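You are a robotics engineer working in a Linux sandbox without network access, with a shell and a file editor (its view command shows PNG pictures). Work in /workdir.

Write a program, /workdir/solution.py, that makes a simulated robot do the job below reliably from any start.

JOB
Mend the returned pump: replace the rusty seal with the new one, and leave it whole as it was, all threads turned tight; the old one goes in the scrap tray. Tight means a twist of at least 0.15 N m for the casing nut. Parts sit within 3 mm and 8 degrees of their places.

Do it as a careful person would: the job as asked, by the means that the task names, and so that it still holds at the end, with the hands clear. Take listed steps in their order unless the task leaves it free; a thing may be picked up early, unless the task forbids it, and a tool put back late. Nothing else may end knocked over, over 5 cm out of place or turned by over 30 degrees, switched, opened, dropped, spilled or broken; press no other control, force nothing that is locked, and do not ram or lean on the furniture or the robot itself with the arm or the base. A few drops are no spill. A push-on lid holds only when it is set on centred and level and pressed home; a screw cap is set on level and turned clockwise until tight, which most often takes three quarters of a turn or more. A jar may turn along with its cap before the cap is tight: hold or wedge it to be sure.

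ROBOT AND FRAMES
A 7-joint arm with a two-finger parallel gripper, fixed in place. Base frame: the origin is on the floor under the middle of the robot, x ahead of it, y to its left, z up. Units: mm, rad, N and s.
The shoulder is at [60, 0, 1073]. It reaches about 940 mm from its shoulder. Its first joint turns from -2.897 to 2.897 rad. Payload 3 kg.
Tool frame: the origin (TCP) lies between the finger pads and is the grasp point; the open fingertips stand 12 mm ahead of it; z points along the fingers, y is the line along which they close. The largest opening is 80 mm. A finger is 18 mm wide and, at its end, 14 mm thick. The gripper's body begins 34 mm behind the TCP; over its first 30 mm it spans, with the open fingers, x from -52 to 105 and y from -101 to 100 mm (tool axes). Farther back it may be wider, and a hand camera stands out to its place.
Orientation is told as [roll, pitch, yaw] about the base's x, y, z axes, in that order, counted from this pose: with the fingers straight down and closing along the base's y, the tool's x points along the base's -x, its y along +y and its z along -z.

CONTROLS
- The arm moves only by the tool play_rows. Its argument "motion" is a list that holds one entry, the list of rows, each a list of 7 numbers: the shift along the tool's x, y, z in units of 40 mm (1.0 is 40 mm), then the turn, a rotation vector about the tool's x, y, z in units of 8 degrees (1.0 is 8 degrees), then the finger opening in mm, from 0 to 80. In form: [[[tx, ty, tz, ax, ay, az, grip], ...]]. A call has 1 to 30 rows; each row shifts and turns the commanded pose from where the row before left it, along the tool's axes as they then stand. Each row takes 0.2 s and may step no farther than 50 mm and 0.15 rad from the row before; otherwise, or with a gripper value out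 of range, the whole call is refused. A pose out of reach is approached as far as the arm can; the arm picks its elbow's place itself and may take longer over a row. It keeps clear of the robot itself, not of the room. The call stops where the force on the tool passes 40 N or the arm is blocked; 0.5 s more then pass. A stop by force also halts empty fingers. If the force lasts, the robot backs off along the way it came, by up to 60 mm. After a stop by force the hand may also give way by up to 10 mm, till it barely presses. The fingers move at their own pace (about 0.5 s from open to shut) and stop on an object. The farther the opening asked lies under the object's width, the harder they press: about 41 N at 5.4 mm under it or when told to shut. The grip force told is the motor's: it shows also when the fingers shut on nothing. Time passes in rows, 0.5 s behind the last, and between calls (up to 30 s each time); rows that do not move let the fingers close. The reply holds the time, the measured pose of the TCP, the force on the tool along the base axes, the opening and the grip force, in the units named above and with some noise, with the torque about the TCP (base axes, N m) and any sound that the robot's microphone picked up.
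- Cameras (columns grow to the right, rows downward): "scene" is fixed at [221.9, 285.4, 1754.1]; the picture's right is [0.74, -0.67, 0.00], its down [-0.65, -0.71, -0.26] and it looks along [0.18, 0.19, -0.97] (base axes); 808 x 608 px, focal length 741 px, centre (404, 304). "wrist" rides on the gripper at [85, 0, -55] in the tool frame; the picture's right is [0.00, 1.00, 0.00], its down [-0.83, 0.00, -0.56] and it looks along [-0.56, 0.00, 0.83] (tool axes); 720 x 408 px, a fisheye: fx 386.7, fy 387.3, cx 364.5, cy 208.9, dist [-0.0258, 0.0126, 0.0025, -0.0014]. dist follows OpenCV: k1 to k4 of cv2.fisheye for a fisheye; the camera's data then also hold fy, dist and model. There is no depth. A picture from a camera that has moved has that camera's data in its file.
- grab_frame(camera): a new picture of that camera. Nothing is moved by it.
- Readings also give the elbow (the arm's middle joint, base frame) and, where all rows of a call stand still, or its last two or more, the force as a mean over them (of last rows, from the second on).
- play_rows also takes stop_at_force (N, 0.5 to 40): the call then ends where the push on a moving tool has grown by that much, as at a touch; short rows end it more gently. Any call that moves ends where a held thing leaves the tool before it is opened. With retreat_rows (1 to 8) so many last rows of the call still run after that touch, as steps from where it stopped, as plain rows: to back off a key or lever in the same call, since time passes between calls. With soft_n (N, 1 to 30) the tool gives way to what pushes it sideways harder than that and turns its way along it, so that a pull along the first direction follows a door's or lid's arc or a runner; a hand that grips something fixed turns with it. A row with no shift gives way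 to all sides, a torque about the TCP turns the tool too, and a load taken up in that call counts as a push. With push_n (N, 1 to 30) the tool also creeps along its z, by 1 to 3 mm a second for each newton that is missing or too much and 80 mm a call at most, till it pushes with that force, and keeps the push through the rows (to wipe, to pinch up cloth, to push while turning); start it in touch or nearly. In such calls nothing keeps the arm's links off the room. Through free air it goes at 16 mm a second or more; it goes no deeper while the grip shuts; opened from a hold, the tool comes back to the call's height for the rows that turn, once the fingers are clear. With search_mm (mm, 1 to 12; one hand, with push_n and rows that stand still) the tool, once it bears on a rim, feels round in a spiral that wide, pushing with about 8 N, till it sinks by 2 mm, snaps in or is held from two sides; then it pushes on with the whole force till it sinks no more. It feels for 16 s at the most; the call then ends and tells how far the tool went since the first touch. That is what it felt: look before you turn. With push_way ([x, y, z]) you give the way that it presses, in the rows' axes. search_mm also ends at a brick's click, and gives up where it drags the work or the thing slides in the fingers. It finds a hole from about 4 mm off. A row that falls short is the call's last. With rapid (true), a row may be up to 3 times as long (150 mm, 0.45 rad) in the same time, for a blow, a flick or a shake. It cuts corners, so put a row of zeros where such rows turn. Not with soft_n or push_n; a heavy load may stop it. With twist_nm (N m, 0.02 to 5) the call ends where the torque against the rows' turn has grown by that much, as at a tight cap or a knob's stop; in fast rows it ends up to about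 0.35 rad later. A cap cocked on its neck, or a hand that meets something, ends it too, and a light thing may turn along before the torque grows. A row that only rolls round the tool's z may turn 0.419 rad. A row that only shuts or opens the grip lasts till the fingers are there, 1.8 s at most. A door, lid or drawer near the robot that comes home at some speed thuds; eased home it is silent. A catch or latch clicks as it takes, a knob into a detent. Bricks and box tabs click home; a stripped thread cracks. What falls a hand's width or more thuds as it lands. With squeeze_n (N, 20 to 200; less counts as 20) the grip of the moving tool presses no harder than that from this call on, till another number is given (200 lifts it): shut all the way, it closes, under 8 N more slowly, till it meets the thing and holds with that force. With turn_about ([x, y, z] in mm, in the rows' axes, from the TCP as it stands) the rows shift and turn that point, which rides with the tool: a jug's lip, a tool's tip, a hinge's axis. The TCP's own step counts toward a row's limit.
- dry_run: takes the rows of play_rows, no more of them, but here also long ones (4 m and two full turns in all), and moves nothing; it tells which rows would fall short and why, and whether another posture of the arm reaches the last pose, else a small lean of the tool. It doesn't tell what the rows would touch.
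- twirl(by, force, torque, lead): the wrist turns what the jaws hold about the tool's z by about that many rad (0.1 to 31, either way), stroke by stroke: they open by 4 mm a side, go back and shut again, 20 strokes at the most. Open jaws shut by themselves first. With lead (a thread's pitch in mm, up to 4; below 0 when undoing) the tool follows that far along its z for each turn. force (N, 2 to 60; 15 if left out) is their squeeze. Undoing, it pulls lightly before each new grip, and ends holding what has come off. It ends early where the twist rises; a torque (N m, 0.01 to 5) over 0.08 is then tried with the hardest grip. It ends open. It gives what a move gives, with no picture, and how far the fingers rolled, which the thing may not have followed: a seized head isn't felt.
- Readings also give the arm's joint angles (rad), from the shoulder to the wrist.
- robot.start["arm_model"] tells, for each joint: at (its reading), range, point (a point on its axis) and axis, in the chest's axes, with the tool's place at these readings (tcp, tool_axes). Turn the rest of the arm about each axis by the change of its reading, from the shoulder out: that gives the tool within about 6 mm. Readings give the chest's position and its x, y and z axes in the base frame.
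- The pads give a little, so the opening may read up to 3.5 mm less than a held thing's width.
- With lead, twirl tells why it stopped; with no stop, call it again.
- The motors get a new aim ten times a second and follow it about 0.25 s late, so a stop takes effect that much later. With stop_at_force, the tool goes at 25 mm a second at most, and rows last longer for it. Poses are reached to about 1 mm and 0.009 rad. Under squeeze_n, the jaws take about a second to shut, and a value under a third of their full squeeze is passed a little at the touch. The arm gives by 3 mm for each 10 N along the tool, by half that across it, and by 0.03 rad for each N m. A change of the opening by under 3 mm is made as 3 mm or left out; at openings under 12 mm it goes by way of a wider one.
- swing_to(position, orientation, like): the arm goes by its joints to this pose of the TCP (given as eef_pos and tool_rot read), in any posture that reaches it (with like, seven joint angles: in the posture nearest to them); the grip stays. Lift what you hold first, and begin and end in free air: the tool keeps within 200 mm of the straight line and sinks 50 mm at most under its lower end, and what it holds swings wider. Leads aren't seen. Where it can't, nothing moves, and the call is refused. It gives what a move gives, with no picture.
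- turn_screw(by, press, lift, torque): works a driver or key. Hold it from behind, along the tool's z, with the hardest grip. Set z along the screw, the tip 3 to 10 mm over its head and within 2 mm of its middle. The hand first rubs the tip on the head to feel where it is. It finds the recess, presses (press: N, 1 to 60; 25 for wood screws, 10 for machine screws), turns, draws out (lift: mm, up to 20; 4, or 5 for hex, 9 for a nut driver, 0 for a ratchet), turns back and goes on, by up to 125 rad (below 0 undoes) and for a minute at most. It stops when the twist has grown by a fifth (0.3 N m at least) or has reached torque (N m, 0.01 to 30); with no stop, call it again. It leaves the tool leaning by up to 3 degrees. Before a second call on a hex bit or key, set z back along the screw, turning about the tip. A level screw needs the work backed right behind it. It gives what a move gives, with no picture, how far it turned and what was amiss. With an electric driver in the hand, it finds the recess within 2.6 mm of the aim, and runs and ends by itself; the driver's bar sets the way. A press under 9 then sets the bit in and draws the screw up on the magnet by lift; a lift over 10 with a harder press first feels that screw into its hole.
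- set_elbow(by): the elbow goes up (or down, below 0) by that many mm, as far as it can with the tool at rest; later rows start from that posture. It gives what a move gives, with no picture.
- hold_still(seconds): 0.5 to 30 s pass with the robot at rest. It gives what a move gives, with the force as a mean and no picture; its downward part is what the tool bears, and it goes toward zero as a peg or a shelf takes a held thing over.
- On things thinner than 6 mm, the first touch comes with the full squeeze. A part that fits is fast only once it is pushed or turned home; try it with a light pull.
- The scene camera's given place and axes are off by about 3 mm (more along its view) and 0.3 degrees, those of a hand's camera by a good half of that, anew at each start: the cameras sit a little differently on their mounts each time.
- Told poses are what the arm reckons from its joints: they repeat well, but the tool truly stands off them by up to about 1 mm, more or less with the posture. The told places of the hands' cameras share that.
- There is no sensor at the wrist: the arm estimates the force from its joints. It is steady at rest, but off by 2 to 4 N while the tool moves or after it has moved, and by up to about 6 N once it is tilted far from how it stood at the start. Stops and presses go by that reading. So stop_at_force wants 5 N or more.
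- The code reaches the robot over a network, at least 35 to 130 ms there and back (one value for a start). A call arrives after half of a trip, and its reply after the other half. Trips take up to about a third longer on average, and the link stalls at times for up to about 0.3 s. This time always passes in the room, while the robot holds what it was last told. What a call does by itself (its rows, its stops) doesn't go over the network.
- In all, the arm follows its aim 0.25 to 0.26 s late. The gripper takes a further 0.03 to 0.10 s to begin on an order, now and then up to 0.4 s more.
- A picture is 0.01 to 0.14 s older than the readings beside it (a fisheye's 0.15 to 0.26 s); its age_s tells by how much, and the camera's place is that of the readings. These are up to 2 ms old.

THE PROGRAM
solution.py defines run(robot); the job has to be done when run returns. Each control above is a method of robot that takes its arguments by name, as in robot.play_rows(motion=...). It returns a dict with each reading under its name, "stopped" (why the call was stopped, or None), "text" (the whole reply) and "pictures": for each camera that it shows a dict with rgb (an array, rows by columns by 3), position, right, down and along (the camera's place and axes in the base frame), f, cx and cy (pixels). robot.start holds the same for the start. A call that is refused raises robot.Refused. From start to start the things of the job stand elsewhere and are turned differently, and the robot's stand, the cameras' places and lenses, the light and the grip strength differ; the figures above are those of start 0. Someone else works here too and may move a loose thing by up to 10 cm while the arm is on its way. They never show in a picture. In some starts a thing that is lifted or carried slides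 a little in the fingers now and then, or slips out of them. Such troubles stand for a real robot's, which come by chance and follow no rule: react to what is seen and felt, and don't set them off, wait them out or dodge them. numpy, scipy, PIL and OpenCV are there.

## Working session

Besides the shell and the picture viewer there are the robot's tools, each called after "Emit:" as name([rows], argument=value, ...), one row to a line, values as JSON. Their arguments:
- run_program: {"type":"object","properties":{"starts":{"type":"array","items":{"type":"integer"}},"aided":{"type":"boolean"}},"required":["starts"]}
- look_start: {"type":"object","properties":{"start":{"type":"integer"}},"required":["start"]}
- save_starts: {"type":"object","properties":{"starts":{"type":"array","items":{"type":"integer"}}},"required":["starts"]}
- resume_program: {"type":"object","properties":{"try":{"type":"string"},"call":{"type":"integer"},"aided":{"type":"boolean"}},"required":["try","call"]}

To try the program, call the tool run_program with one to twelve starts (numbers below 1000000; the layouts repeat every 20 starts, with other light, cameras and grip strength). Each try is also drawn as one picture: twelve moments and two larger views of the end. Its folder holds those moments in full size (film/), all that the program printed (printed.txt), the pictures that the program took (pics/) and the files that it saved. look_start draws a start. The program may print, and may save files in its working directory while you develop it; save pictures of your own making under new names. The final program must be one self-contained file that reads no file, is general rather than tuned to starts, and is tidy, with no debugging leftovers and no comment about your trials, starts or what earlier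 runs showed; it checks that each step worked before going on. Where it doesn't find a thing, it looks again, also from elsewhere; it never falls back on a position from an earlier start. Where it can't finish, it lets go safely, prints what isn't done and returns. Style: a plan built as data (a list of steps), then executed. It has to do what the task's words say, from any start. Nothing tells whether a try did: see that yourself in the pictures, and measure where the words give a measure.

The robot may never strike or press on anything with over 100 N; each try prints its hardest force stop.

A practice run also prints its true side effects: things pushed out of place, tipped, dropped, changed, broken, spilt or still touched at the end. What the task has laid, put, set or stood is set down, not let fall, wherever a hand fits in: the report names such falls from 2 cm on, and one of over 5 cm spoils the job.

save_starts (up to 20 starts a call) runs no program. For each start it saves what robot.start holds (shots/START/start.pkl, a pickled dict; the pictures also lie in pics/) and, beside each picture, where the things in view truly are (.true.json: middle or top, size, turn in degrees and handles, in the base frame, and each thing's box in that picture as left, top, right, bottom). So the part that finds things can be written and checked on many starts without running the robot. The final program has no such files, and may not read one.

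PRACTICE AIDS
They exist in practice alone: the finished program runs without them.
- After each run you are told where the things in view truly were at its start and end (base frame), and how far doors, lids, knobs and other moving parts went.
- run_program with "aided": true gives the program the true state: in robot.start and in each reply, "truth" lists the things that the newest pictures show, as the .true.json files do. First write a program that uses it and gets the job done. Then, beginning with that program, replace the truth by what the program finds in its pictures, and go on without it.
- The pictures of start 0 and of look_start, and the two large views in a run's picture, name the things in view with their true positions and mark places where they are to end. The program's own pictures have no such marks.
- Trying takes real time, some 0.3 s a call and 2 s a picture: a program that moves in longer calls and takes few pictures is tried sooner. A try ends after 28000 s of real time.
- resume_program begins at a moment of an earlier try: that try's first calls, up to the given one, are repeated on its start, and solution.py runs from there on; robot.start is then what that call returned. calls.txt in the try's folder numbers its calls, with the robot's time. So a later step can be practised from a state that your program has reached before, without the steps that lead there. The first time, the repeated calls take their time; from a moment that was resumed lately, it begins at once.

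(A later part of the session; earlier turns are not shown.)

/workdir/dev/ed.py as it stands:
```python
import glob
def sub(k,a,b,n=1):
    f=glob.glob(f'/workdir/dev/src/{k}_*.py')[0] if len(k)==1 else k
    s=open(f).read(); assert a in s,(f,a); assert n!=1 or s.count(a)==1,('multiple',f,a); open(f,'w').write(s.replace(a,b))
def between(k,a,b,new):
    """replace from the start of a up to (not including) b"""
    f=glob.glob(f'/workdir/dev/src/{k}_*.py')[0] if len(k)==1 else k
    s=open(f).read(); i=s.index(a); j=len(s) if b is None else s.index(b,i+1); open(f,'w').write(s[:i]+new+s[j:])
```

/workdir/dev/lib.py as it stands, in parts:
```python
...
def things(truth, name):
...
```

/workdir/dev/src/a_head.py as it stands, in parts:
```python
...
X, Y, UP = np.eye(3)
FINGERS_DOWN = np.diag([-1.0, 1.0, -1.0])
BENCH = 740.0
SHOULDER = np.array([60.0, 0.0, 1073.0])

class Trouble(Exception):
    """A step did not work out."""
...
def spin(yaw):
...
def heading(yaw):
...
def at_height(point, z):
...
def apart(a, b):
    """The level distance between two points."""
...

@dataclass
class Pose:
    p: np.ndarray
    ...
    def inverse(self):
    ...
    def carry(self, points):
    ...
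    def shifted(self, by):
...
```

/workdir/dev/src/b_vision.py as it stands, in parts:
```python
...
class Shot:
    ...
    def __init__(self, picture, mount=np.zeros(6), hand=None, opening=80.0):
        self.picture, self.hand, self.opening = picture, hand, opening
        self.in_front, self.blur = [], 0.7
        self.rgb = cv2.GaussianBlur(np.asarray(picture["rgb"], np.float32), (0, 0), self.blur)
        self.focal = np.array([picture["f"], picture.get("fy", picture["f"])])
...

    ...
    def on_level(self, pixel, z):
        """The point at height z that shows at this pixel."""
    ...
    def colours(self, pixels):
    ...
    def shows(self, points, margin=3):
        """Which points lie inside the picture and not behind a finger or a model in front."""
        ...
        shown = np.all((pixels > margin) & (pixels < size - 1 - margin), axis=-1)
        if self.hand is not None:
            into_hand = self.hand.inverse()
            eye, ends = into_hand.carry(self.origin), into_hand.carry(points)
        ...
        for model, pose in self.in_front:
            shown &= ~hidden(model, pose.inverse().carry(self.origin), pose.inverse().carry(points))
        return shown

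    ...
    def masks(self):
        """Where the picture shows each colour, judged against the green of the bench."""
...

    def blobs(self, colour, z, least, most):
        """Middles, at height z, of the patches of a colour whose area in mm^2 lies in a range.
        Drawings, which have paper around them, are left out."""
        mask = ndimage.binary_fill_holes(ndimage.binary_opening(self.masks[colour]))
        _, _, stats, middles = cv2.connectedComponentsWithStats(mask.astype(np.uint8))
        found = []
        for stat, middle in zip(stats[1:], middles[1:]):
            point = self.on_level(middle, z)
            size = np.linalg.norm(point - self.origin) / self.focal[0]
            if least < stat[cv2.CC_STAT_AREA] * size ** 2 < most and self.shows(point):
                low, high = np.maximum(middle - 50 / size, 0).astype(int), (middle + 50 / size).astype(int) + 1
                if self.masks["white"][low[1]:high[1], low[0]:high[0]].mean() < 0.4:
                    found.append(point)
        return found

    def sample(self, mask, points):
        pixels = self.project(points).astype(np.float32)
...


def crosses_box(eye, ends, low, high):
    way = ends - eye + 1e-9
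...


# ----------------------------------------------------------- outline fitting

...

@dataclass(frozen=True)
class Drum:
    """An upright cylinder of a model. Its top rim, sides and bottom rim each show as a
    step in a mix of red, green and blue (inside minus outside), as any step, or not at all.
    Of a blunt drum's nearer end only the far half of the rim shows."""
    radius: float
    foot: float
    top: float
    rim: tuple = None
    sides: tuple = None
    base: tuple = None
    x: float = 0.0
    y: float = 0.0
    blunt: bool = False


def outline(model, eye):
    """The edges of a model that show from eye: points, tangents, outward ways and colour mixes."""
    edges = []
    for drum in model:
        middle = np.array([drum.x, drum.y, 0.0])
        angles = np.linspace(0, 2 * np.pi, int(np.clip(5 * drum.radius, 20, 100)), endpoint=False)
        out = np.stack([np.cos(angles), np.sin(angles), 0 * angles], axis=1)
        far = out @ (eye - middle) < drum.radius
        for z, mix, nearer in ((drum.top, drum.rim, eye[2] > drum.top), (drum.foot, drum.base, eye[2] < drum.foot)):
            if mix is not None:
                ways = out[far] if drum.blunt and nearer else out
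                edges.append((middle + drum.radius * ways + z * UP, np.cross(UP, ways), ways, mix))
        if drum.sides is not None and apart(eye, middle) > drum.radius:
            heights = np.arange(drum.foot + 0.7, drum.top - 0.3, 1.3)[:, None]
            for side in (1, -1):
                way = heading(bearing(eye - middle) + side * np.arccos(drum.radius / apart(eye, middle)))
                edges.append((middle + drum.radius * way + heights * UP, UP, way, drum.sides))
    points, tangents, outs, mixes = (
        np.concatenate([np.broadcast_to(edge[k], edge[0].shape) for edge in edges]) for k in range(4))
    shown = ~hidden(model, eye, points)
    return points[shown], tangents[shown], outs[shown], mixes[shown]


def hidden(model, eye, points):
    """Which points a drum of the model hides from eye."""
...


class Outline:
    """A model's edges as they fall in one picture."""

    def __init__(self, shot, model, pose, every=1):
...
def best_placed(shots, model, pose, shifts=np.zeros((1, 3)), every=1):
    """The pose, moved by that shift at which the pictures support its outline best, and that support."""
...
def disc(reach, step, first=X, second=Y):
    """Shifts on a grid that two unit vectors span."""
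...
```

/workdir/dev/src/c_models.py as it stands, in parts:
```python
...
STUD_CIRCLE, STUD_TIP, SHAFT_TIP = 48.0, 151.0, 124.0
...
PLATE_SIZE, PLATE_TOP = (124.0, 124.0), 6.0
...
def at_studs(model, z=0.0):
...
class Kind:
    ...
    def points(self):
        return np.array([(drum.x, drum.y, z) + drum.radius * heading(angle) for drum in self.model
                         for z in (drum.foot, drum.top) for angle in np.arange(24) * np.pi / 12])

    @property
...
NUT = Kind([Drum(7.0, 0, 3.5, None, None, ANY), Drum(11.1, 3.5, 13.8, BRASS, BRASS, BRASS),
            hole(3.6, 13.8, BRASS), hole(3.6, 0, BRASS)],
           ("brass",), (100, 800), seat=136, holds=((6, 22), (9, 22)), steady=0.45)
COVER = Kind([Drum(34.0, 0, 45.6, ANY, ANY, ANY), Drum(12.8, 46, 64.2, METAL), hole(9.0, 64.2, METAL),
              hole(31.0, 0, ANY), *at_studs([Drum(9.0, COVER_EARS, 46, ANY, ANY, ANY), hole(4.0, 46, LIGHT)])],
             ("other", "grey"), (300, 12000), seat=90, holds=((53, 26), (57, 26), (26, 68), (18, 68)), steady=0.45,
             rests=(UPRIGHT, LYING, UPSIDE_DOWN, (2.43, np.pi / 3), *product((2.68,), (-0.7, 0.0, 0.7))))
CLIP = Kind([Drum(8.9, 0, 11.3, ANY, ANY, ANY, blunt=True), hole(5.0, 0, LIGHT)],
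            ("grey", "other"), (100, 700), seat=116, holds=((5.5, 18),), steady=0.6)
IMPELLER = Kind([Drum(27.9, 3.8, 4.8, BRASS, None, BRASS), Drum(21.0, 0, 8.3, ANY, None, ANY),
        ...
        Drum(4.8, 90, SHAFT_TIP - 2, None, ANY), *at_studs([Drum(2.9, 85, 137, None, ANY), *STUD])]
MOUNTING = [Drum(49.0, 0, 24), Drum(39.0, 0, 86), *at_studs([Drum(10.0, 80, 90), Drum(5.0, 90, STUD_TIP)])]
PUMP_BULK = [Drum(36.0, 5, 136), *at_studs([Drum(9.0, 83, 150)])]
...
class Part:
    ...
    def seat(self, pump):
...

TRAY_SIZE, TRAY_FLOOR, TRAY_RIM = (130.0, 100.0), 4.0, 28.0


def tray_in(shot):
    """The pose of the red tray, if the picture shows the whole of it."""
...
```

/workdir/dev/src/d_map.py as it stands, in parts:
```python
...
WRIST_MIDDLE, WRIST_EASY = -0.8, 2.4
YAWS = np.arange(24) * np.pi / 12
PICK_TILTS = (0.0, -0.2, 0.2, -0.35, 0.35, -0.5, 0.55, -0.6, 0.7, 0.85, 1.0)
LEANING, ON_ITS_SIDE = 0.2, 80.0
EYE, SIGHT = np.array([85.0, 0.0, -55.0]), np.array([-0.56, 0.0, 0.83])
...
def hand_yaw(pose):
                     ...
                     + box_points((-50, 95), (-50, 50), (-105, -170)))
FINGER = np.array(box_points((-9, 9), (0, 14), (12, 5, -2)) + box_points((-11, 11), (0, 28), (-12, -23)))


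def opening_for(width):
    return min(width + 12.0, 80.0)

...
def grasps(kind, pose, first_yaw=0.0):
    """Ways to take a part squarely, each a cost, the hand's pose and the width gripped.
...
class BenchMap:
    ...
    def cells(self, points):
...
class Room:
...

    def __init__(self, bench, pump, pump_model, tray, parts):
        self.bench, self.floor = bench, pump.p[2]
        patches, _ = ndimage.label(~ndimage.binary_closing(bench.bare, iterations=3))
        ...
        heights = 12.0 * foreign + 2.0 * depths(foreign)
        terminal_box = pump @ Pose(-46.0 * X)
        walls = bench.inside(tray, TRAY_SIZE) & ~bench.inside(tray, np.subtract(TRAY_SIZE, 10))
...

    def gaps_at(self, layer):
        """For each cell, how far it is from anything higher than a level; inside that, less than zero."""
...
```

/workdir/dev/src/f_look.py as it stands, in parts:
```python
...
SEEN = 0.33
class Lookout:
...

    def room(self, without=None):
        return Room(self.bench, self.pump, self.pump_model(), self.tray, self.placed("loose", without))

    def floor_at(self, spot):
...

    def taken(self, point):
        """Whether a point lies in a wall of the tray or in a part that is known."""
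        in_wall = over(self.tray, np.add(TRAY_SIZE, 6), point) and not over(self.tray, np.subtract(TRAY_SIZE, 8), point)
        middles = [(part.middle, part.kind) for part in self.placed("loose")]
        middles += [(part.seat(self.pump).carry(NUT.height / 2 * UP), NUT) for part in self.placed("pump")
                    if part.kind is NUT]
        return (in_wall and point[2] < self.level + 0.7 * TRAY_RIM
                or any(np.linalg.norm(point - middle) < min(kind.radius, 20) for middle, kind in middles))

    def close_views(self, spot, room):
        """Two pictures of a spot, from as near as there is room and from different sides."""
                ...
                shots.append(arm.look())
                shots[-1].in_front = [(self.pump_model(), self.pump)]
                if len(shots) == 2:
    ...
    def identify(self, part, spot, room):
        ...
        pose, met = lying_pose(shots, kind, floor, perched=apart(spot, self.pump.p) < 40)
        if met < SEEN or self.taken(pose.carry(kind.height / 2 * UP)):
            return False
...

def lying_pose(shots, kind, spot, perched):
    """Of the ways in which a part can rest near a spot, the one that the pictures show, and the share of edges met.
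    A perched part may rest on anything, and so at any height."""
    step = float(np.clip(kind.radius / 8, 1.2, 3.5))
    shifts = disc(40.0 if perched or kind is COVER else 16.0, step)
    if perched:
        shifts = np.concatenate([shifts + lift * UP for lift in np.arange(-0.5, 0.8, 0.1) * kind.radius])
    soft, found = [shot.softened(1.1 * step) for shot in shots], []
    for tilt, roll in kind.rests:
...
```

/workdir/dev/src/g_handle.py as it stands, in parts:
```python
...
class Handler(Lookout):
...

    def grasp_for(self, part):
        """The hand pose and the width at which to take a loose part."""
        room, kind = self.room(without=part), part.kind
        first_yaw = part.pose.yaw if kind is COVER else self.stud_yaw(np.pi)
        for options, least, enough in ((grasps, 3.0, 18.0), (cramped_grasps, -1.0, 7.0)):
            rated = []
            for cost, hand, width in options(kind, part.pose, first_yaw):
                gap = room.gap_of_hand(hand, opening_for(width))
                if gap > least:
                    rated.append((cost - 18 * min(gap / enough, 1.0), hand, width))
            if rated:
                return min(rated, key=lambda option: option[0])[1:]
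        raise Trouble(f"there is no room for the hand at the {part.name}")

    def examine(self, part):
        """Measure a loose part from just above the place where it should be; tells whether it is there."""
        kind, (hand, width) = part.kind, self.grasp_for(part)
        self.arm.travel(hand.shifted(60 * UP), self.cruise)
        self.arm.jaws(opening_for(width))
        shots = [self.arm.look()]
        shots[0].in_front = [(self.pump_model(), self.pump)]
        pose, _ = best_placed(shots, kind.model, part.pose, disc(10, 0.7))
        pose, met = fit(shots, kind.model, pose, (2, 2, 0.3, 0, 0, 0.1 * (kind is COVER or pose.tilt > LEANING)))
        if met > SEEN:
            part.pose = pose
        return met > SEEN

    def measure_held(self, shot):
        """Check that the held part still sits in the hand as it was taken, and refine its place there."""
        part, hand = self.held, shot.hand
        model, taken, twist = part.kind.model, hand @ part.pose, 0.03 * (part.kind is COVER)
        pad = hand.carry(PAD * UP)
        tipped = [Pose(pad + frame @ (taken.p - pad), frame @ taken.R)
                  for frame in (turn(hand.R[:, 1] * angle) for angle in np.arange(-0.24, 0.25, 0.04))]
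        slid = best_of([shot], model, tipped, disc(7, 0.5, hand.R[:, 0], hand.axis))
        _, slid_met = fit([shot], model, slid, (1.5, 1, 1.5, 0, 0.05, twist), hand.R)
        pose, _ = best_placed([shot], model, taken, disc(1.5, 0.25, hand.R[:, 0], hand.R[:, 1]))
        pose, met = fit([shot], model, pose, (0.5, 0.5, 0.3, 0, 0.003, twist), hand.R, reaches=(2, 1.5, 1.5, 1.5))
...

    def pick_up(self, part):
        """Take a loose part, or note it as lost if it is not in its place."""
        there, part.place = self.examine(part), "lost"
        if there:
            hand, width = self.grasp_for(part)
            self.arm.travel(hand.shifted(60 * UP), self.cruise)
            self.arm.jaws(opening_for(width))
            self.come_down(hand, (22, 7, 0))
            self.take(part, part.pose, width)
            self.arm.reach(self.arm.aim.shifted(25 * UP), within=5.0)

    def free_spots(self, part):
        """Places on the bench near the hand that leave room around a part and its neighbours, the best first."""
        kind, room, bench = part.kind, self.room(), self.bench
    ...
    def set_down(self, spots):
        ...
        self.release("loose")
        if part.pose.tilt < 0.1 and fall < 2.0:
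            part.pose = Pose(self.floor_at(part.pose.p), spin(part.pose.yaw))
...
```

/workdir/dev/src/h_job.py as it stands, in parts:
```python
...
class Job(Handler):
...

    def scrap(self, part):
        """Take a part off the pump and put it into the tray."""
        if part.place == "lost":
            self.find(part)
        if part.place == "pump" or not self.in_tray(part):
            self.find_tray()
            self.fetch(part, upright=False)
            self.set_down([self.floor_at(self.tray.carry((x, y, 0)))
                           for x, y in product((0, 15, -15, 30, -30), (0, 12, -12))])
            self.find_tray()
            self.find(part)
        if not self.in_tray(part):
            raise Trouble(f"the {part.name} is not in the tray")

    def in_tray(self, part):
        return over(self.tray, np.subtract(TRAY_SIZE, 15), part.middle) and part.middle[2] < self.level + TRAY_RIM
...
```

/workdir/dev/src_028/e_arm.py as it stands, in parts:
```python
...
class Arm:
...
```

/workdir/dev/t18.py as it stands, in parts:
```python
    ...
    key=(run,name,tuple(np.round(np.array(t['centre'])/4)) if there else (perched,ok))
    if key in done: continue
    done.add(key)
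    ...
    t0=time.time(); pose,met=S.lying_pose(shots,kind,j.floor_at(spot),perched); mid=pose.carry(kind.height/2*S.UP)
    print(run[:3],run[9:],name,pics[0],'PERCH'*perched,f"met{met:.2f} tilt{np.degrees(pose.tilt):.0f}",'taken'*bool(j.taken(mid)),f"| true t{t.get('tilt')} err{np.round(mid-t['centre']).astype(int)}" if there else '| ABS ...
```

```bash
cd /workdir/dev; python3 - <<'E'
from ed import *
sub('f','''    if perched:
        shifts = np.concatenate([shifts + lift * UP for lift in np.arange(-0.5, 0.8, 0.1) * kind.radius])
''','''    if perched and kind.radius > 20:
        shifts = np.concatenate([shifts + lift * UP for lift in np.arange(-0.45, 0.7, 0.11) * kind.radius])
''')
sub('f','np.clip(kind.radius / 8, 1.2, 3.5)','np.clip(kind.radius / 8, 1.2, 3.5 if perched else 2.5)')
sub('t18.py','''    print(run[:3]''','''    def cov(s):
        pts=pose.carry(kind.height/2*S.UP+0.7*(kind.points-kind.height/2*S.UP)); v=s.shows(pts)
        return f"{S.fit([s],kind.model,pose,(0.01,0,0,0,0,0),reaches=(1.5,))[1]:.2f}/"+(f"{s.sample(s.masks[kind.colours[0]],pts[None])[0][v].mean():.2f}" if v.sum()>10 else '-')
    print(*map(cov,shots),run[:3]''')
sub('t18.py',"    if key in done: continue","    if key in done or name=='new seal' and pics[0]<50 or 'FAST' in os.environ and perched and pics[0]>720: continue")
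E
export FAST=1; (timeout 570 python3 t18.py '028_start[0]' > a.txt; timeout 300 python3 t18.py '028_start1[02]' >> a.txt;  python3 t18.py '02[67]_*' >> a.txt) & timeout 570 python3 t18.py '028_start1[3-9]' ; wait; cat a.txt
```

```text
0.02/0.00 0.16/0.01 028 13 cover 167  met0.10 tilt137  | ABSENT 9s
0.48/1.00 0.34/1.00 028 13 cover 180  met0.41 tilt136  | true t138 err[-1 11  3] 8s
0.67/1.00 0.58/1.00 028 13 rusty seal 251  met0.68 tilt0  | true t0 err[1 0 1] 0s
0.46/0.87 0.53/0.86 028 13 cover 414  met0.50 tilt179  | true t180 err[ 0 12 -1] 7s
0.50/1.00 0.53/0.90 028 13 cover 443  met0.52 tilt90  | true t90 err[ 9 -3  6] 8s
0.46/1.00 0.51/1.00 028 13 cover 471  met0.48 tilt90  | true t90 err[5 9 6] 8s
0.45/0.74 0.49/0.65 028 13 cover 521  met0.48 tilt0  | true t0 err[9 7 0] 8s
0.69/1.00 0.42/1.00 028 13 nut 3 670  met0.59 tilt0  | true t0 err[1 1 0] 1s
0.54/1.00 0.46/1.00 028 13 nut 3 724  met0.49 tilt91  | true t90 err[0 0 0] 1s
0.65/1.00 0.59/1.00 028 13 nut 3 756  met0.61 tilt179  | true t180 err[0 1 0] 1s
0.41/1.00 0.39/1.00 028 13 nut 3 786  met0.39 tilt89  | true t90 err[0 0 1] 1s
0.66/1.00 0.74/1.00 028 13 nut 3 816  met0.71 tilt0  | true t0 err[1 0 0] 1s
0.30/0.69 0.38/0.70 028 14 clip 168  met0.35 tilt90  | ABSENT 0s
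0.29/1.00 0.33/1.00 028 14 rusty seal 216  met0.32 tilt81 taken | ABSENT 1s
0.29/1.00 0.39/1.00 028 14 rusty seal 226  met0.34 tilt5  | true t0 err[ 2  2 -1] 0s
0.66/1.00 0.71/1.00 028 16 nut 1 70  met0.67 tilt0  | true t0 err[ 0 -1  0] 1s
0.17/0.00 0.06/0.00 028 16 nut 3 141 PERCH met0.10 tilt92  | ABSENT 1s
0.18/0.00 0.24/0.00 028 16 nut 3 179  met0.21 tilt90  | ABSENT 1s
0.76/1.00 0.77/1.00 028 18 nut 1 76  met0.77 tilt0  | true t0 err[0 1 0] 1s
0.54/1.00 0.47/1.00 028 18 nut 3 173 PERCH met0.51 tilt91  | true t90 err[0 1 0] 1s
0.79/1.00 0.72/1.00 028 19 nut 1 71  met0.81 tilt0  | true t0 err[0 0 0] 1s
0.53/1.00 0.47/0.97 028 19 cover 159  met0.50 tilt180  | ABSENT 9s
0.40/0.78 0.40/0.91 028 19 cover 169  met0.40 tilt179  | true t180 err[-12   1  -1] 9s
0.90/1.00 0.93/1.00 028 19 clip 199 PERCH met0.92 tilt0  | true t0 err[ 0  0 -1] 2s
0.70/0.88 0.67/0.85 028 19 impeller 261  met0.68 tilt179  | ABSENT 3s
0.69/0.85 0.70/0.84 028 19 impeller 289  met0.69 tilt179  | true t180 err[0 0 2] 3s
0.66/1.00 0.51/0.98 028 19 rusty seal 338  met0.58 tilt0  | ABSENT 0s
0.57/1.00 0.45/1.00 028 0 nut 1 72  met0.48 tilt89  | true t90 err[ 1  0 -1] 1s
0.59/1.00 0.60/1.00 028 0 nut 3 142  met0.69 tilt0  | true t0 err[ 1 -1 -1] 1s
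0.77/1.00 0.90/1.00 028 0 clip 190  met0.85 tilt0  | true t0 err[ 1 -1 -2] 0s
0.36/0.00 0.02/0.45 028 0 impeller 217  met0.21 tilt126  | ABSENT 3s
0.35/1.00 0.38/1.00 028 0 impeller 240  met0.37 tilt31  | true t33 err[ 1 -1 -2] 3s
0.22/0.00 0.20/0.05 028 0 impeller 310 PERCH met0.21 tilt17  | ABSENT 22s
0.71/1.00 0.72/1.00 028 10 nut 3 133  met0.71 tilt180  | ABSENT 1s
0.19/0.00 0.34/0.00 028 12 clip 174  met0.25 tilt92  | ABSENT 0s
0.30/0.55 0.49/0.00 028 12 clip 189  met0.41 tilt90  | ABSENT 0s
0.59/0.95 0.63/0.96 028 12 impeller 218  met0.65 tilt0  | true t0 err[0 0 0] 3s
0.70/1.00 0.68/1.00 028 12 rusty seal 248  met0.72 tilt0  | true t0 err[ 0 -1  0] 0s
0.80/0.83 0.80/0.77 028 12 new seal 276  met0.81 tilt0  | true t0 err[ 1 -1  0] 1s
0.13/0.15 0.07/0.41 028 12 impeller 363  met0.10 tilt148  | ABSENT 3s
0.33/1.00 0.43/1.00 028 12 impeller 396 PERCH met0.39 tilt19  | true t20 err[0 0 0] 23s
0.29/0.87 0.26/1.00 028 12 impeller 596 PERCH met0.28 tilt70  | true t65 err[ 1 -3  2] 23s
0.25/0.82 0.28/1.00 028 12 impeller 717 PERCH met0.26 tilt110  | true t66 err[ 3 -4  2] 23s
0.81/0.82 0.72/0.85 027 11 new seal 224  met0.77 tilt0  | true t0 err[0 0 0] 1s
0.86/0.83 0.80/0.80 027 3 new seal 235  met0.82 tilt0  | true t0 err[1 0 1] 0s
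0.77/0.79 0.80/0.79 027 5 new seal 50  met0.77 tilt0  | true t0 err[0 0 0] 1s
0.49/1.00 0.53/1.00 027 5 nut 3 164  met0.51 tilt89  | true t90 err[0 1 0] 1s
0.45/1.00 0.44/1.00 027 5 nut 3 531  met0.44 tilt90  | true t90 err[0 0 0] 1s
0.46/1.00 0.43/1.00 027 5 nut 3 559  met0.44 tilt91  | true t90 err[-1  0  0] 1s
0.56/1.00 0.53/1.00 027 5 nut 3 619  met0.54 tilt91  | true t90 err[-1  0  0] 1s
0.50/1.00 0.48/1.00 027 5 nut 3 788  met0.49 tilt90  | true t90 err[0 0 0] 1s
0.57/1.00 0.67/1.00 027 5 nut 3 836  met0.62 tilt180  | ABSENT 1s
0.52/1.00 0.41/1.00 027 5 nut 3 866  met0.46 tilt90  | true t90 err[-1  0  0] 1s
0.69/1.00 0.69/1.00 027 5 nut 3 896  met0.72 tilt0  | true t0 err[0 0 0] 1s
0.56/0.94 0.62/0.96 027 7 impeller 303  met0.60 tilt0  | true t0 err[0 1 1] 3s
0.59/1.00 0.62/1.00 027 8 nut 3 136  met0.60 tilt179  | true t180 err[0 1 1] 1s
0.43/0.47 0.41/0.44 027 8 cover 165  met0.44 tilt0  | true t0 err[-7 -8  1] 9s
0.33/1.00 0.42/1.00 027 8 nut 3 502  met0.37 tilt89  | true t90 err[ 0 -1  2] 1s
0.63/1.00 0.67/1.00 027 8 nut 3 527  met0.67 tilt0  | true t0 err[1 1 1] 1s
0.60/1.00 0.72/1.00 027 9 nut 1 389  met0.75 tilt0  | true t0 err[-1  0  0] 1s
0.43/1.00 0.78/1.00 027 9 nut 1 417  met0.66 tilt0  | true t0 err[0 0 1] 1s
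0.66/1.00 0.72/1.00 027 9 nut 3 523  met0.69 tilt179  | true t180 err[0 0 0] 1s
0.55/1.00 0.48/1.00 027 9 nut 3 553  met0.51 tilt91  | true t90 err[0 0 1] 1s
0.70/1.00 0.64/1.00 027 9 nut 3 583  met0.69 tilt0  | true t0 err[0 0 1] 1s
```

```bash
cd /workdir/dev; cat > p3.py <<'E'
from ed import *
sub('c','''("grey", "other"), (100, 700)''','''("grey",), (100, 700)''')
sub('f','''        if met < SEEN or self.taken(pose.carry(kind.height / 2 * UP)):''','''        if not believable(shots, kind, pose, met) or self.taken(pose.carry(kind.height / 2 * UP)):''')
sub('f','''def lying_pose(''','''def believable(shots, kind, pose, met):
    """Whether a fitted outline is met well enough and filled with the part's colour in every picture."""
    middle = kind.height / 2 * UP
    points = pose.carry(middle + 0.7 * (kind.points - middle))
    for shot in shots:
        shown = points[shot.shows(points)][None]
        if shown.size > 30 and max(shot.sample(shot.masks[colour], shown).mean() for colour in kind.colours) < 0.35:
            return False
    return met > (SEEN if "other" in kind.colours else 0.7 * SEEN)


def lying_pose(''')
between('g','    def grasp_for','    def measure_held','''    def grasp_for(self, part):
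        """The hand pose and the width at which to take a loose part, or None if there is no room."""
        room, kind = self.room(without=part), part.kind
        first_yaw = part.pose.yaw if kind is COVER else self.stud_yaw(np.pi)
        for options, least, enough in ((grasps, 3.0, 18.0), (cramped_grasps, -1.0, 7.0)):
            rated = []
            for cost, hand, width in options(kind, part.pose, first_yaw):
                gap = room.gap_of_hand(hand, opening_for(width))
                if gap > least:
                    rated.append((cost - 18 * min(gap / enough, 1.0), hand, width))
            if rated:
                return min(rated, key=lambda option: option[0])[1:]
        return None

    def hover(self, part):
        """Bring the open hand over a loose part; returns the grasp."""
        grasp = self.grasp_for(part)
        if grasp is None:
            part.place = "lost"
            raise Trouble(f"there is no room for the hand at the {part.name}")
        self.arm.travel(grasp[0].shifted(60 * UP), self.cruise)
        self.arm.jaws(opening_for(grasp[1]))
        return grasp

    def examine(self, part):
        """Measure a loose part from just above the place where it should be; tells whether it is there."""
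        self.hover(part)
        kind, shots = part.kind, [self.arm.look()]
        shots[0].in_front = [(self.pump_model(), self.pump)]
        pose, _ = best_placed(shots, kind.model, part.pose, disc(10, 0.7))
        pose, met = fit(shots, kind.model, pose, (2, 2, 0.3, 0, 0, 0.1 * (kind is COVER or pose.tilt > LEANING)))
        there = believable(shots, kind, pose, met)
        if there:
            part.pose = pose
        return there

''')
between('g','    def pick_up','    def free_spots','''    def pick_up(self, part):
        """Take a loose part, or note it as lost if it is not in its place."""
        if not self.examine(part):
            part.place = "lost"
            return
        hand, width = self.hover(part)
        part.place = "lost"
        self.come_down(hand, (22, 7, 0))
        self.take(part, part.pose, width)
        if not self.arm.go(self.arm.aim.shifted(25 * UP), step=12.0):
            raise Trouble(f"the {part.name} is caught")

''')
sub('g','''        if part.pose.tilt < 0.1 and fall < 2.0:''','''        if part.pose.tilt < 0.1 and hand.tilt > np.pi - 0.1 and fall < 2.0:''')
between('h','    def scrap','    def in_tray','''    def scrap(self, part):
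        """Take a part off the pump and put it into the tray. If it fell in, it is set down anew where a hand fits."""
        if part.place == "lost":
            self.find(part)
        self.find_tray()
        if part.place != "loose" or not self.in_tray(part) or self.grasp_for(part):
            self.fetch(part, upright=False)
            self.set_down([self.floor_at(self.tray.carry((x, y, 0)))
                           for x, y in product((0, 15, -15, 30, -30), (0, 12, -12))])
            self.find_tray()
            self.find(part)
        if not self.in_tray(part):
            raise Trouble(f"the {part.name} is not in the tray")

''')
E
python3 p3.py; cat > t19.py <<'E'
"""offline: grasp_for / landing at saved moments: run:call:part"""
from t13 import *
import time
def full_job(run,n):
    shots,meta=run_shots(S,run,set()); d=[d for d in meta['shots'] if d['n']>=n][0]
    class s: pass
    s.d=d; j=job_at(s); st=[v for k,v in meta['states'].items() if v['tray'] and k<=n][-1]; j.tray=S.Pose(*st['tray'])
    j.bench=S.BenchMap(st['bench'][0]); b=np.unpackbits(st['bench'][1]); k=int(len(b)**.5); j.bench.bare=cv2.resize(b.reshape(k,k),j.bench.bare.shape,interpolation=0).astype(bool)
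    j.arm.aim=S.Pose(d['p'],d['R']); return j
def show(j,name):
    p=j.parts[name]; t0=time.time(); g=j.grasp_for(p)
    if g is None: print(name,'NO ROOM'); return
    h,w=g; print(name,np.round(p.pose.p),f'tilt{np.degrees(p.pose.tilt):.0f} -> hand',np.round(h.p),f'yaw{S.hand_yaw(h):.2f} lean{np.pi-h.tilt:.2f} w{w:.0f} gap{j.room(p).gap_of_hand(h,S.opening_for(w)):.1f} {time.time()-t0:.1f}s')
    j.arm.aim=h; j.held=p; p.place='hand'; p.pose=h.inverse()@p.pose; j.arm.state=dict(j.arm.state,grip_width=w); t0=time.time()
    spots=[j.floor_at(j.tray.carry((x,y,0))) for x,y in S.product((0,15,-15,30,-30),(0,12,-12))] if name=='rusty seal' else j.free_spots(p)
    l,fall=j.landing_at(spots); print('   landing',np.round(l.p),f'lean{np.pi-l.tilt:.2f} part tilt{np.degrees((l@p.pose).tilt):.0f} fall{fall:.1f} {time.time()-t0:.1f}s')
if __name__=='__main__':
    for run,n,name,pose in (('028_start14',235,'rusty seal',S.Pose(np.array([538,717,740.]))),('028_start19',347,'rusty seal',S.Pose(np.array([547,402,740.]))),('028_start18',180,'nut 3',None),('028_start10',150,'rusty seal',0)):
        j=full_job(run,n)
        if pose==0: pose=S.Pose(S.at_height(j.pump.p+np.array([-150,0,0]),740))
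        if pose: j.parts[name].pose=pose
        j.parts[name].place='loose'; show(j,name)
    for run,pics,perched,spot in (('028_start0',(240,),False,(534,453,0)),('028_start12',(396,),True,0),('028_start12',(596,),True,0)):
        j=full_job(run,pics[0]); shots,meta=run_shots(S,run,set(range(pics[0],pics[0]+9))); shots=list(shots.values())[:2]
        for s in shots: s.in_front=[(j.pump_model(),j.pump)]
        pose,met=S.lying_pose(shots,S.IMPELLER,j.floor_at(j.pump.p if perched else np.array(spot,float)),perched); print(met,S.believable(shots,S.IMPELLER,pose,met))
        j.parts['impeller'].pose=pose; j.parts['impeller'].place='loose'; show(j,'impeller')
E
python3 t19.py
```

```text
rusty seal [538. 717. 740.] tilt0 -> hand [538. 718. 756.] yaw-2.11 lean0.55 w25 gap5.8 0.5s
   landing [490. 650. 762.] lean0.45 part tilt6 fall0.0 0.3s
rusty seal NO ROOM
nut 3 [417. 468. 887.] tilt90 -> hand [414. 469. 895.] yaw-4.34 lean0.00 w24 gap6.7 0.7s
   landing [519. 398. 759.] lean0.00 part tilt90 fall0.0 0.6s
rusty seal [407. 432. 740.] tilt0 -> hand [407. 432. 758.] yaw-0.00 lean0.00 w25 gap21.8 0.5s
   landing [768. 357. 764.] lean0.15 part tilt9 fall0.0 0.2s
0.3919705843938956 True
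impeller [536. 450. 754.] tilt32 -> hand [532. 454. 766.] yaw-3.93 lean0.35 w56 gap7.8 0.4s
   landing [503. 323. 755.] lean0.15 part tilt4 fall0.0 0.2s
0.3871368950143638 True
impeller [347. 431. 861.] tilt19 -> hand [347. 431. 874.] yaw-4.41 lean0.20 w56 gap6.2 0.3s
   landing [214. 538. 757.] lean0.35 part tilt10 fall0.0 0.3s
0.27990819885651697 True
impeller [341. 434. 858.] tilt70 -> hand [337. 437. 868.] yaw-3.61 lean0.00 w54 gap9.1 0.6s
   landing [219. 543. 765.] lean0.60 part tilt37 fall0.0 0.3s
```

```bash
cd /workdir/dev; cat > p4.py <<'E'
from ed import *
sub('b','''    blunt: bool = False

''','''    blunt: bool = False

    @property
    def points(self):
        return np.array([(self.x, self.y, z) + self.radius * heading(angle)
                         for z in (self.foot, self.top) for angle in YAWS])

''')
sub('d','YAWS = np.arange(24) * np.pi / 12\n','')
sub('a','BENCH = 740.0\n','YAWS = np.arange(24) * np.pi / 12\nBENCH = 740.0\n')
sub('c','''        return np.array([(drum.x, drum.y, z) + drum.radius * heading(angle) for drum in self.model
                         for z in (drum.foot, drum.top) for angle in np.arange(24) * np.pi / 12])
''','''        return np.concatenate([drum.points for drum in self.model])
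''')
between('d','        terminal_box =','    def gaps_at','''        heights[bench.inside(tray, TRAY_SIZE) & ~bench.inside(tray, np.subtract(TRAY_SIZE, 10))] = TRAY_RIM
        solids = [pump.carry(box) for box in (PLATE, TERMINAL_BOX)]
        solids += [pump.carry(drum.points) for drum in pump_model + MOUNTING]
        solids += [part.pose.carry(drum.points) for part in parts for drum in part.kind.model]
        tops = [round(points[:, 2].max() - self.floor, 1) for points in solids]
        for points, top in zip(solids, tops):
            corners = cv2.convexHull(np.stack(bench.cells(points)[::-1], axis=1).astype(np.int32))
            heights = np.maximum(heights, cv2.fillConvexPoly(np.zeros_like(heights), corners, top))
        self.levels = np.unique(np.float32([*np.arange(0.0, 280.0, 8.0), TRAY_RIM, *tops]))
        self.heights, self.gaps = np.float32(heights), {}

''')
sub('d','''def opening_for(width):''','''PLATE = np.array(list(product((-62, 62), (-62, 62), (PLATE_TOP,))))
TERMINAL_BOX = np.array(list(product((-57, -35), (-23, 23), (72,))))


def opening_for(width):''')
sub('d','(-12, -23)))\n\n\nPLATE','(-12, -23)))\nPLATE')
sub('g','''        """Take a loose part, or note it as lost if it is not in its place."""
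''','''        """Take a loose part, or note it as lost if it is not in its place. If the cover is in the way, move that."""
        cover = self.parts["cover"]
        if cover in self.placed("loose", part) and apart(cover.middle, part.middle) < 130 and not self.grasp_for(part):
            self.pick_up(cover)
            if self.held is cover:
                self.park()
''')
sub('c','@dataclass\nclass Part','@dataclass(eq=False)\nclass Part')
E
python3 p4.py; python3 t19.py; python3 build.py slips=0.45
```

```text
rusty seal NO ROOM
rusty seal [547. 402. 740.] tilt0 -> hand [545. 402. 756.] yaw-3.13 lean0.35 w25 gap1.2 0.7s
   landing [635. 367. 760.] lean0.35 part tilt0 fall0.0 0.1s
nut 3 [417. 468. 887.] tilt90 -> hand [412. 474. 895.] yaw-4.34 lean0.00 w24 gap4.3 0.6s
   landing [499. 373. 759.] lean0.00 part tilt90 fall0.0 0.6s
rusty seal [407. 432. 740.] tilt0 -> hand [407. 432. 758.] yaw-0.00 lean0.00 w25 gap21.8 0.4s
   landing [768. 357. 764.] lean0.15 part tilt9 fall0.0 0.2s
0.3919705843938956 True
impeller [536. 450. 754.] tilt32 -> hand [532. 454. 766.] yaw-3.93 lean0.35 w56 gap7.8 0.5s
   landing [552. 448. 755.] lean0.15 part tilt4 fall0.0 0.2s
0.3871368950143638 True
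impeller [347. 431. 861.] tilt19 -> hand [347. 431. 874.] yaw-4.41 lean0.20 w56 gap5.8 0.3s
   landing [214. 538. 757.] lean0.35 part tilt10 fall0.0 0.2s
0.27990819885651697 True
impeller [341. 434. 858.] tilt70 -> hand [337. 437. 868.] yaw-3.61 lean0.00 w54 gap7.8 0.5s
   landing [219. 543. 765.] lean0.60 part tilt37 fall0.0 0.2s
1677 lines
```

```bash
cd /workdir/dev; python3 - <<'E'
from ed import *
sub('d','tops = [round(points[:, 2].max() - self.floor, 1) for points in solids]','tops = [max(round(points[:, 2].max() - self.floor, 1), 0.0) for points in solids]')
E
python3 t19.py | head -12; cat > t20.py <<'E'
from t19 import *
j=full_job('028_start14',235); p=j.parts['rusty seal']; p.pose=S.Pose(np.array([538,717,740.])); p.place='loose'
r=j.room(p); print(j.tray.inverse().carry(p.pose.p), r.levels[:8])
o=sorted([(r.gap_of_hand(h,S.opening_for(w)),c,np.round(h.p),S.hand_yaw(h),np.pi-h.tilt) for c,h,w in S.grasps(p.kind,p.pose)],key=lambda e:-e[0]); print(o[:3])
im=cv2.applyColorMap(np.clip(r.heights*2,0,255).astype(np.uint8),cv2.COLORMAP_TURBO); c=j.bench.cells(p.pose.p); cv2.circle(im,(int(c[1]),int(c[0])),5,(255,255,255)); cv2.imwrite('o.png',cv2.resize(im,None,fx=2,fy=2,interpolation=0))
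E
python3 t20.py
```

```text
rusty seal [538. 717. 740.] tilt0 -> hand [538. 718. 756.] yaw-2.11 lean0.55 w25 gap5.8 0.5s
   landing [490. 650. 762.] lean0.45 part tilt6 fall0.0 0.2s
rusty seal [547. 402. 740.] tilt0 -> hand [545. 402. 756.] yaw-3.13 lean0.35 w25 gap1.2 0.7s
   landing [635. 367. 760.] lean0.35 part tilt0 fall0.0 0.1s
nut 3 [417. 468. 887.] tilt90 -> hand [412. 474. 895.] yaw-4.34 lean0.00 w24 gap4.3 0.6s
   landing [524. 398. 759.] lean0.00 part tilt90 fall0.0 0.5s
rusty seal [407. 432. 740.] tilt0 -> hand [407. 432. 758.] yaw-0.00 lean0.00 w25 gap21.8 0.4s
   landing [768. 357. 764.] lean0.15 part tilt9 fall0.0 0.1s
0.3919705843938956 True
impeller [536. 450. 754.] tilt32 -> hand [532. 454. 766.] yaw-3.93 lean0.35 w56 gap7.8 0.3s
   landing [503. 323. 755.] lean0.15 part tilt4 fall0.0 0.2s
0.3871368950143638 True
[-22.67820595 -81.08888957   0.        ] [0.  3.2 3.5 4.8 6.  8.  8.3 9.7]
[(np.float32(-1.25), 75.15, array([535., 714., 758.]), 0.7853981633974483, 0.5), (np.float32(-1.25), 82.15, array([535., 714., 761.]), 0.7853981633974483, 0.5), (np.float32(-1.25), 83.25, array([535., 714., 757.]), -2.3561944901923453, 0.5499999999999998)]
```

View /workdir/dev/o.png

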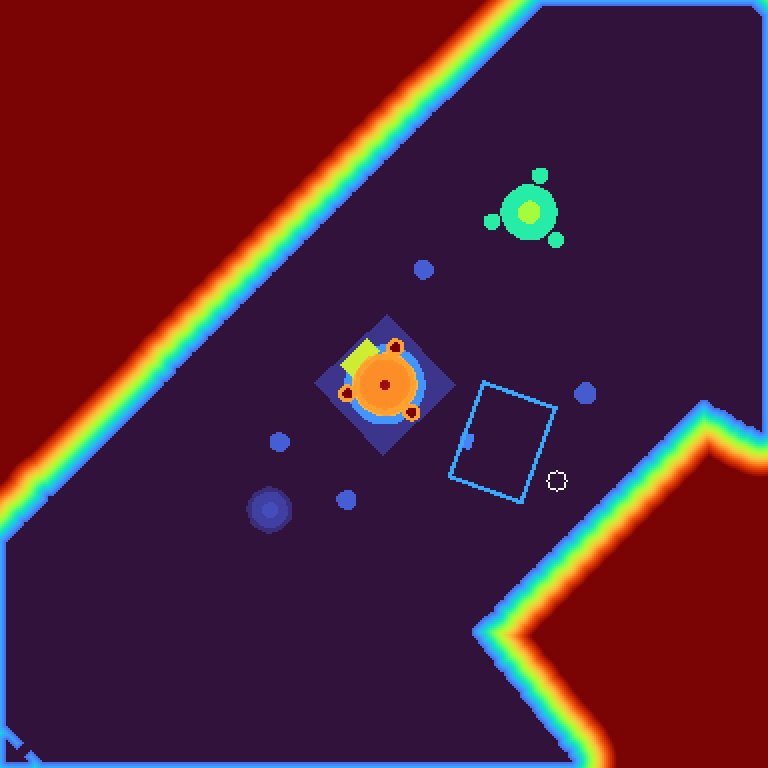

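```bash
cd /workdir/dev; cat > p5.py <<'E'
from ed import *
s=open('src/b_vision.py').read()
i=s.index('@dataclass(frozen=True)\nclass Drum'); j=s.index('def outline(')
s=s[:i]+s[j:]
i=s.index('def hidden('); j=s.index('class Outline')
s=s[:i]+s[j:]
i=s.index('def crosses_box'); j=s.index('# ----------------------------------------------------------- outline')
s=s[:i]+s[j:]
s='''
@dataclass(frozen=True)
class Box:
    low: tuple
    high: tuple

    @property
    def points(self):
        return np.array(list(product(*zip(self.low, self.high))), float)

    def hides(self, eye, points):
        way = points - eye + 1e-9
        first, second = (np.array(self.low) - eye) / way, (np.array(self.high) - eye) / way
        enter, leave = np.minimum(first, second).max(axis=-1), np.maximum(first, second).min(axis=-1)
        return (enter < leave) & (enter < 1) & (leave > 0)


@dataclass(frozen=True)
class Drum:
    """An upright cylinder. Its top rim, sides and bottom rim each show as a step in a mix of
    red, green and blue (inside minus outside), as any step, or not at all.
    Of a blunt drum's nearer end only the far half of the rim shows."""
    radius: float
    foot: float
    top: float
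    rim: tuple = None
    sides: tuple = None
    base: tuple = None
    x: float = 0.0
    y: float = 0.0
    blunt: bool = False

    @property
    def points(self):
        return np.array([(self.x, self.y, z) + self.radius * heading(angle)
                         for z in (self.foot, self.top) for angle in YAWS])

    def hides(self, eye, points):
        if self.top - self.foot < 0.5:
            return False
        way, offset = eye - points + 1e-9, points[..., :2] - (self.x, self.y)
        level = np.sum(way[..., :2] ** 2, axis=-1)
        nearest = -np.sum(offset * way[..., :2], axis=-1) / level
        square = nearest ** 2 - (np.sum(offset ** 2, axis=-1) - (self.radius - 0.1) ** 2) / level
        half = np.sqrt(np.maximum(square, 0.0))
        first, second = ((z - points[..., 2]) / way[..., 2] for z in (self.foot + 0.1, self.top - 0.1))
        enter = np.maximum.reduce([nearest - half, np.minimum(first, second), 0 * half])
        return enter < np.minimum(nearest + half, np.maximum(first, second))


def hidden(model, eye, points):
    """Which points a solid of the model hides from eye."""
    behind = np.zeros(points.shape[:-1], bool)
    for solid in model:
        behind |= solid.hides(eye, points)
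    return behind

'''+s
open('src/b_vision.py','w').write(s)
sub('b','''        self.picture, self.hand, self.opening = picture, hand, opening
        self.in_front, self.blur = [], 0.7
''','''        self.picture, self.hand, self.blur, self.fingers, self.in_front = picture, hand, 0.7, [], []
        if hand is not None:
            finger = [Box((-10, opening / 2 - 1, -9), (10, opening / 2 + 15, 13)),
                      Box((-11, opening / 2 + 5, -40), (11, opening / 2 + 30, -4))]
            self.fingers = [(finger, hand), (finger, hand @ Pose(np.zeros(3), spin(np.pi)))]
''')
between('b','''        if self.hand is not None:
            into_hand''','''            shown &= ~hidden(model''','''        for model, pose in self.fingers + self.in_front:
''')
between('b','    def blobs','    def sample','''    def blobs(self, colour, z, least, most):
        """Middles, at height z, of the compact patches of a colour whose area in mm^2 lies in a range.
        Drawings, which have paper around them, are left out."""
        mask = ndimage.binary_fill_holes(ndimage.binary_opening(self.masks[colour]))
        _, _, stats, middles = cv2.connectedComponentsWithStats(mask.astype(np.uint8))
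        found = []
        for (_, _, width, height, area), middle in zip(stats[1:], middles[1:]):
            point = self.on_level(middle, z)
            size = np.linalg.norm(point - self.origin) / self.focal[0]
            if least < area * size ** 2 < most and max(width, height) * size < 1.5 * most ** 0.5 and self.shows(point):
                low, high = np.maximum(middle - 50 / size, 0).astype(int), (middle + 50 / size).astype(int) + 1
                if self.masks["white"][low[1]:high[1], low[0]:high[0]].mean() < 0.4:
                    found.append(point)
        return found

''')
sub('c','''MOUNTING = [Drum(49.0, 0, 24), Drum(39.0, 0, 86), *at_studs([Drum(10.0, 80, 90), Drum(5.0, 90, STUD_TIP)])]''',
'''MOUNTING = [Box((-62, -62, 0), (62, 62, PLATE_TOP)), Box((-57, -23, 30), (-35, 23, 72)),
            Drum(49.0, 0, 24), Drum(39.0, 0, 86), *at_studs([Drum(10.0, 80, 90), Drum(5.0, 90, STUD_TIP)])]''')
sub('c','''TRAY_SIZE, TRAY_FLOOR, TRAY_RIM = (130.0, 100.0), 4.0, 28.0
''','''TRAY_SIZE, TRAY_FLOOR, TRAY_RIM = (130.0, 100.0), 4.0, 28.0
TRAY_WALLS = [*(Box((x, -50, 0), (x + 4, 50, TRAY_RIM)) for x in (-65, 61)),
              *(Box((-65, y, 0), (65, y + 4, TRAY_RIM)) for y in (-50, 46))]
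''')
between('d','PLATE = np','\n\ndef opening_for','')
between('d','        heights[bench.inside(tray','        tops =','''        solids = [pose.carry(solid.points) for model, pose in things for solid in model]
''')
sub('d','''    def __init__(self, bench, pump, pump_model, tray, parts):
        self.bench, self.floor = bench, pump.p[2]''','''    def __init__(self, bench, floor, things):
        self.bench, self.floor = bench, floor''')
sub('d','8.0), TRAY_RIM, *tops]','8.0), *tops]')
sub('f','''        return Room(self.bench, self.pump, self.pump_model(), self.tray, self.placed("loose", without))
''','''        return Room(self.bench, self.level, [(MOUNTING, self.pump), *self.things(without)])
''')
sub('f','''    def room(self''','''    def things(self, without=None):
        """The models and poses of all that is known to stand on the bench."""
        loose = [(part.kind.model, part.pose) for part in self.placed("loose", without)]
        return [(self.pump_model(), self.pump), (TRAY_WALLS, self.tray), *loose]

    def room(self''')
sub('f','shots[-1].in_front = [(self.pump_model(), self.pump)]','shots[-1].in_front = self.things()')
sub('g','shots[0].in_front = [(self.pump_model(), self.pump)]','shots[0].in_front = self.things(without=part)')
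between('f','    def taken','    def close_views','''    def taken(self, point):
        """Whether a point lies in a wall of the tray or in a part that is known."""
        middles = [(part.middle, part.kind.radius) for part in self.placed("loose")]
        middles += [(part.seat(self.pump).p + 7 * UP, 10) for part in self.placed("pump") if part.kind is NUT]
        in_tray = self.tray.inverse().carry(point)
        return (in_tray[2] < 0.7 * TRAY_RIM and hidden(TRAY_WALLS, in_tray + 50 * UP, in_tray)
                or any(np.linalg.norm(point - middle) < min(radius, 20) for middle, radius in middles))

''')
sub('f','''    return met > (SEEN if "other" in kind.colours else 0.7 * SEEN)''','''    return met > (0.7 * SEEN if "brass" in kind.colours else SEEN)''')
sub('t18.py',"s.in_front=[(j.pump_model(),j.pump)]","s.in_front=j.things()")
sub('t18.py',"'taken'*bool(j.taken(mid))","'taken'*bool(j.taken(mid)),'YES' if S.believable(shots,kind,pose,met) else 'no'")
E
python3 p5.py; python3 t19.py | head -4; python3 t18.py '028_*' clip,rusty; cat > t21.py <<'E'
from t13 import *
# blobs that the clip search would visit
for run,a,b in (('028_start14',159,168),('028_start12',159,189),('028_start0',178,190)):
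    shots,meta=run_shots(S,run,set(range(a,b)))
    for n,s in shots.items():
        j=job_at(s); s.in_front=[(S.PUMP_BULK,j.pump)]
        print(run,n,[np.round(p[:2]).astype(int).tolist() for p in s.blobs('grey',747,*S.CLIP.area) if S.apart(p,j.pump.p)>50],[t['centre'] for t in tr(s.truth,'impeller clip')])
E
python3 t21.py
```

```text
rusty seal [538. 717. 740.] tilt0 -> hand [538. 718. 756.] yaw-2.11 lean0.55 w25 gap4.3 0.3s
   landing [490. 650. 762.] lean0.45 part tilt6 fall0.0 0.2s
rusty seal [547. 402. 740.] tilt0 -> hand [545. 402. 756.] yaw-3.13 lean0.35 w25 gap1.2 0.6s
   landing [635. 367. 760.] lean0.35 part tilt0 fall0.0 0.1s
0.76/1.00 0.93/1.00 028 0 clip 190  met0.83 tilt0  YES | true t0 err[ 1 -1 -2] 0s
0.19/0.00 0.17/- 028 12 clip 174  met0.19 tilt90  no | ABSENT 0s
0.34/0.66 0.33/0.00 028 12 clip 189  met0.33 tilt90  no | ABSENT 0s
0.70/1.00 0.68/1.00 028 12 rusty seal 248  met0.72 tilt0  YES | true t0 err[ 0 -1  0] 1s
0.66/1.00 0.58/1.00 028 13 rusty seal 251  met0.68 tilt0  YES | true t0 err[1 0 1] 1s
0.38/0.94 0.48/0.97 028 14 clip 168  met0.45 tilt90 taken YES | ABSENT 0s
0.13/0.54 0.16/0.48 028 14 rusty seal 216  met0.15 tilt0  no | ABSENT 0s
0.46/1.00 0.29/1.00 028 14 rusty seal 226  met0.35 tilt6  YES | true t0 err[ 2  1 -1] 0s
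0.90/1.00 0.93/1.00 028 19 clip 199 PERCH met0.92 tilt0  YES | true t0 err[ 0  0 -1] 1s
0.66/1.00 0.64/0.99 028 19 rusty seal 338  met0.65 tilt0  YES | ABSENT 1s
028_start14 163 [[182, 711]] [[420.0, 517.0, 862.0]]
028_start12 163 [] [[-1599.0, 263.0, 9.0]]
028_start12 166 [[457, 224]] []
028_start12 169 [[498, 222]] []
028_start12 174 [[546, 324]] []
028_start12 179 [[1049, -265]] []
028_start12 181 [] []
028_start12 185 [[488, 261]] []
028_start0 182 [[167, 593]] [[431.0, 667.0, 746.0]]
028_start0 185 [[433, 665]] [[431.0, 667.0, 746.0]]
```

```bash
cd /workdir/dev; python3 -m pyflakes ../solution.py 2>/dev/null | head; python3 build.py slips=0.4
```

```text
1684 lines
```

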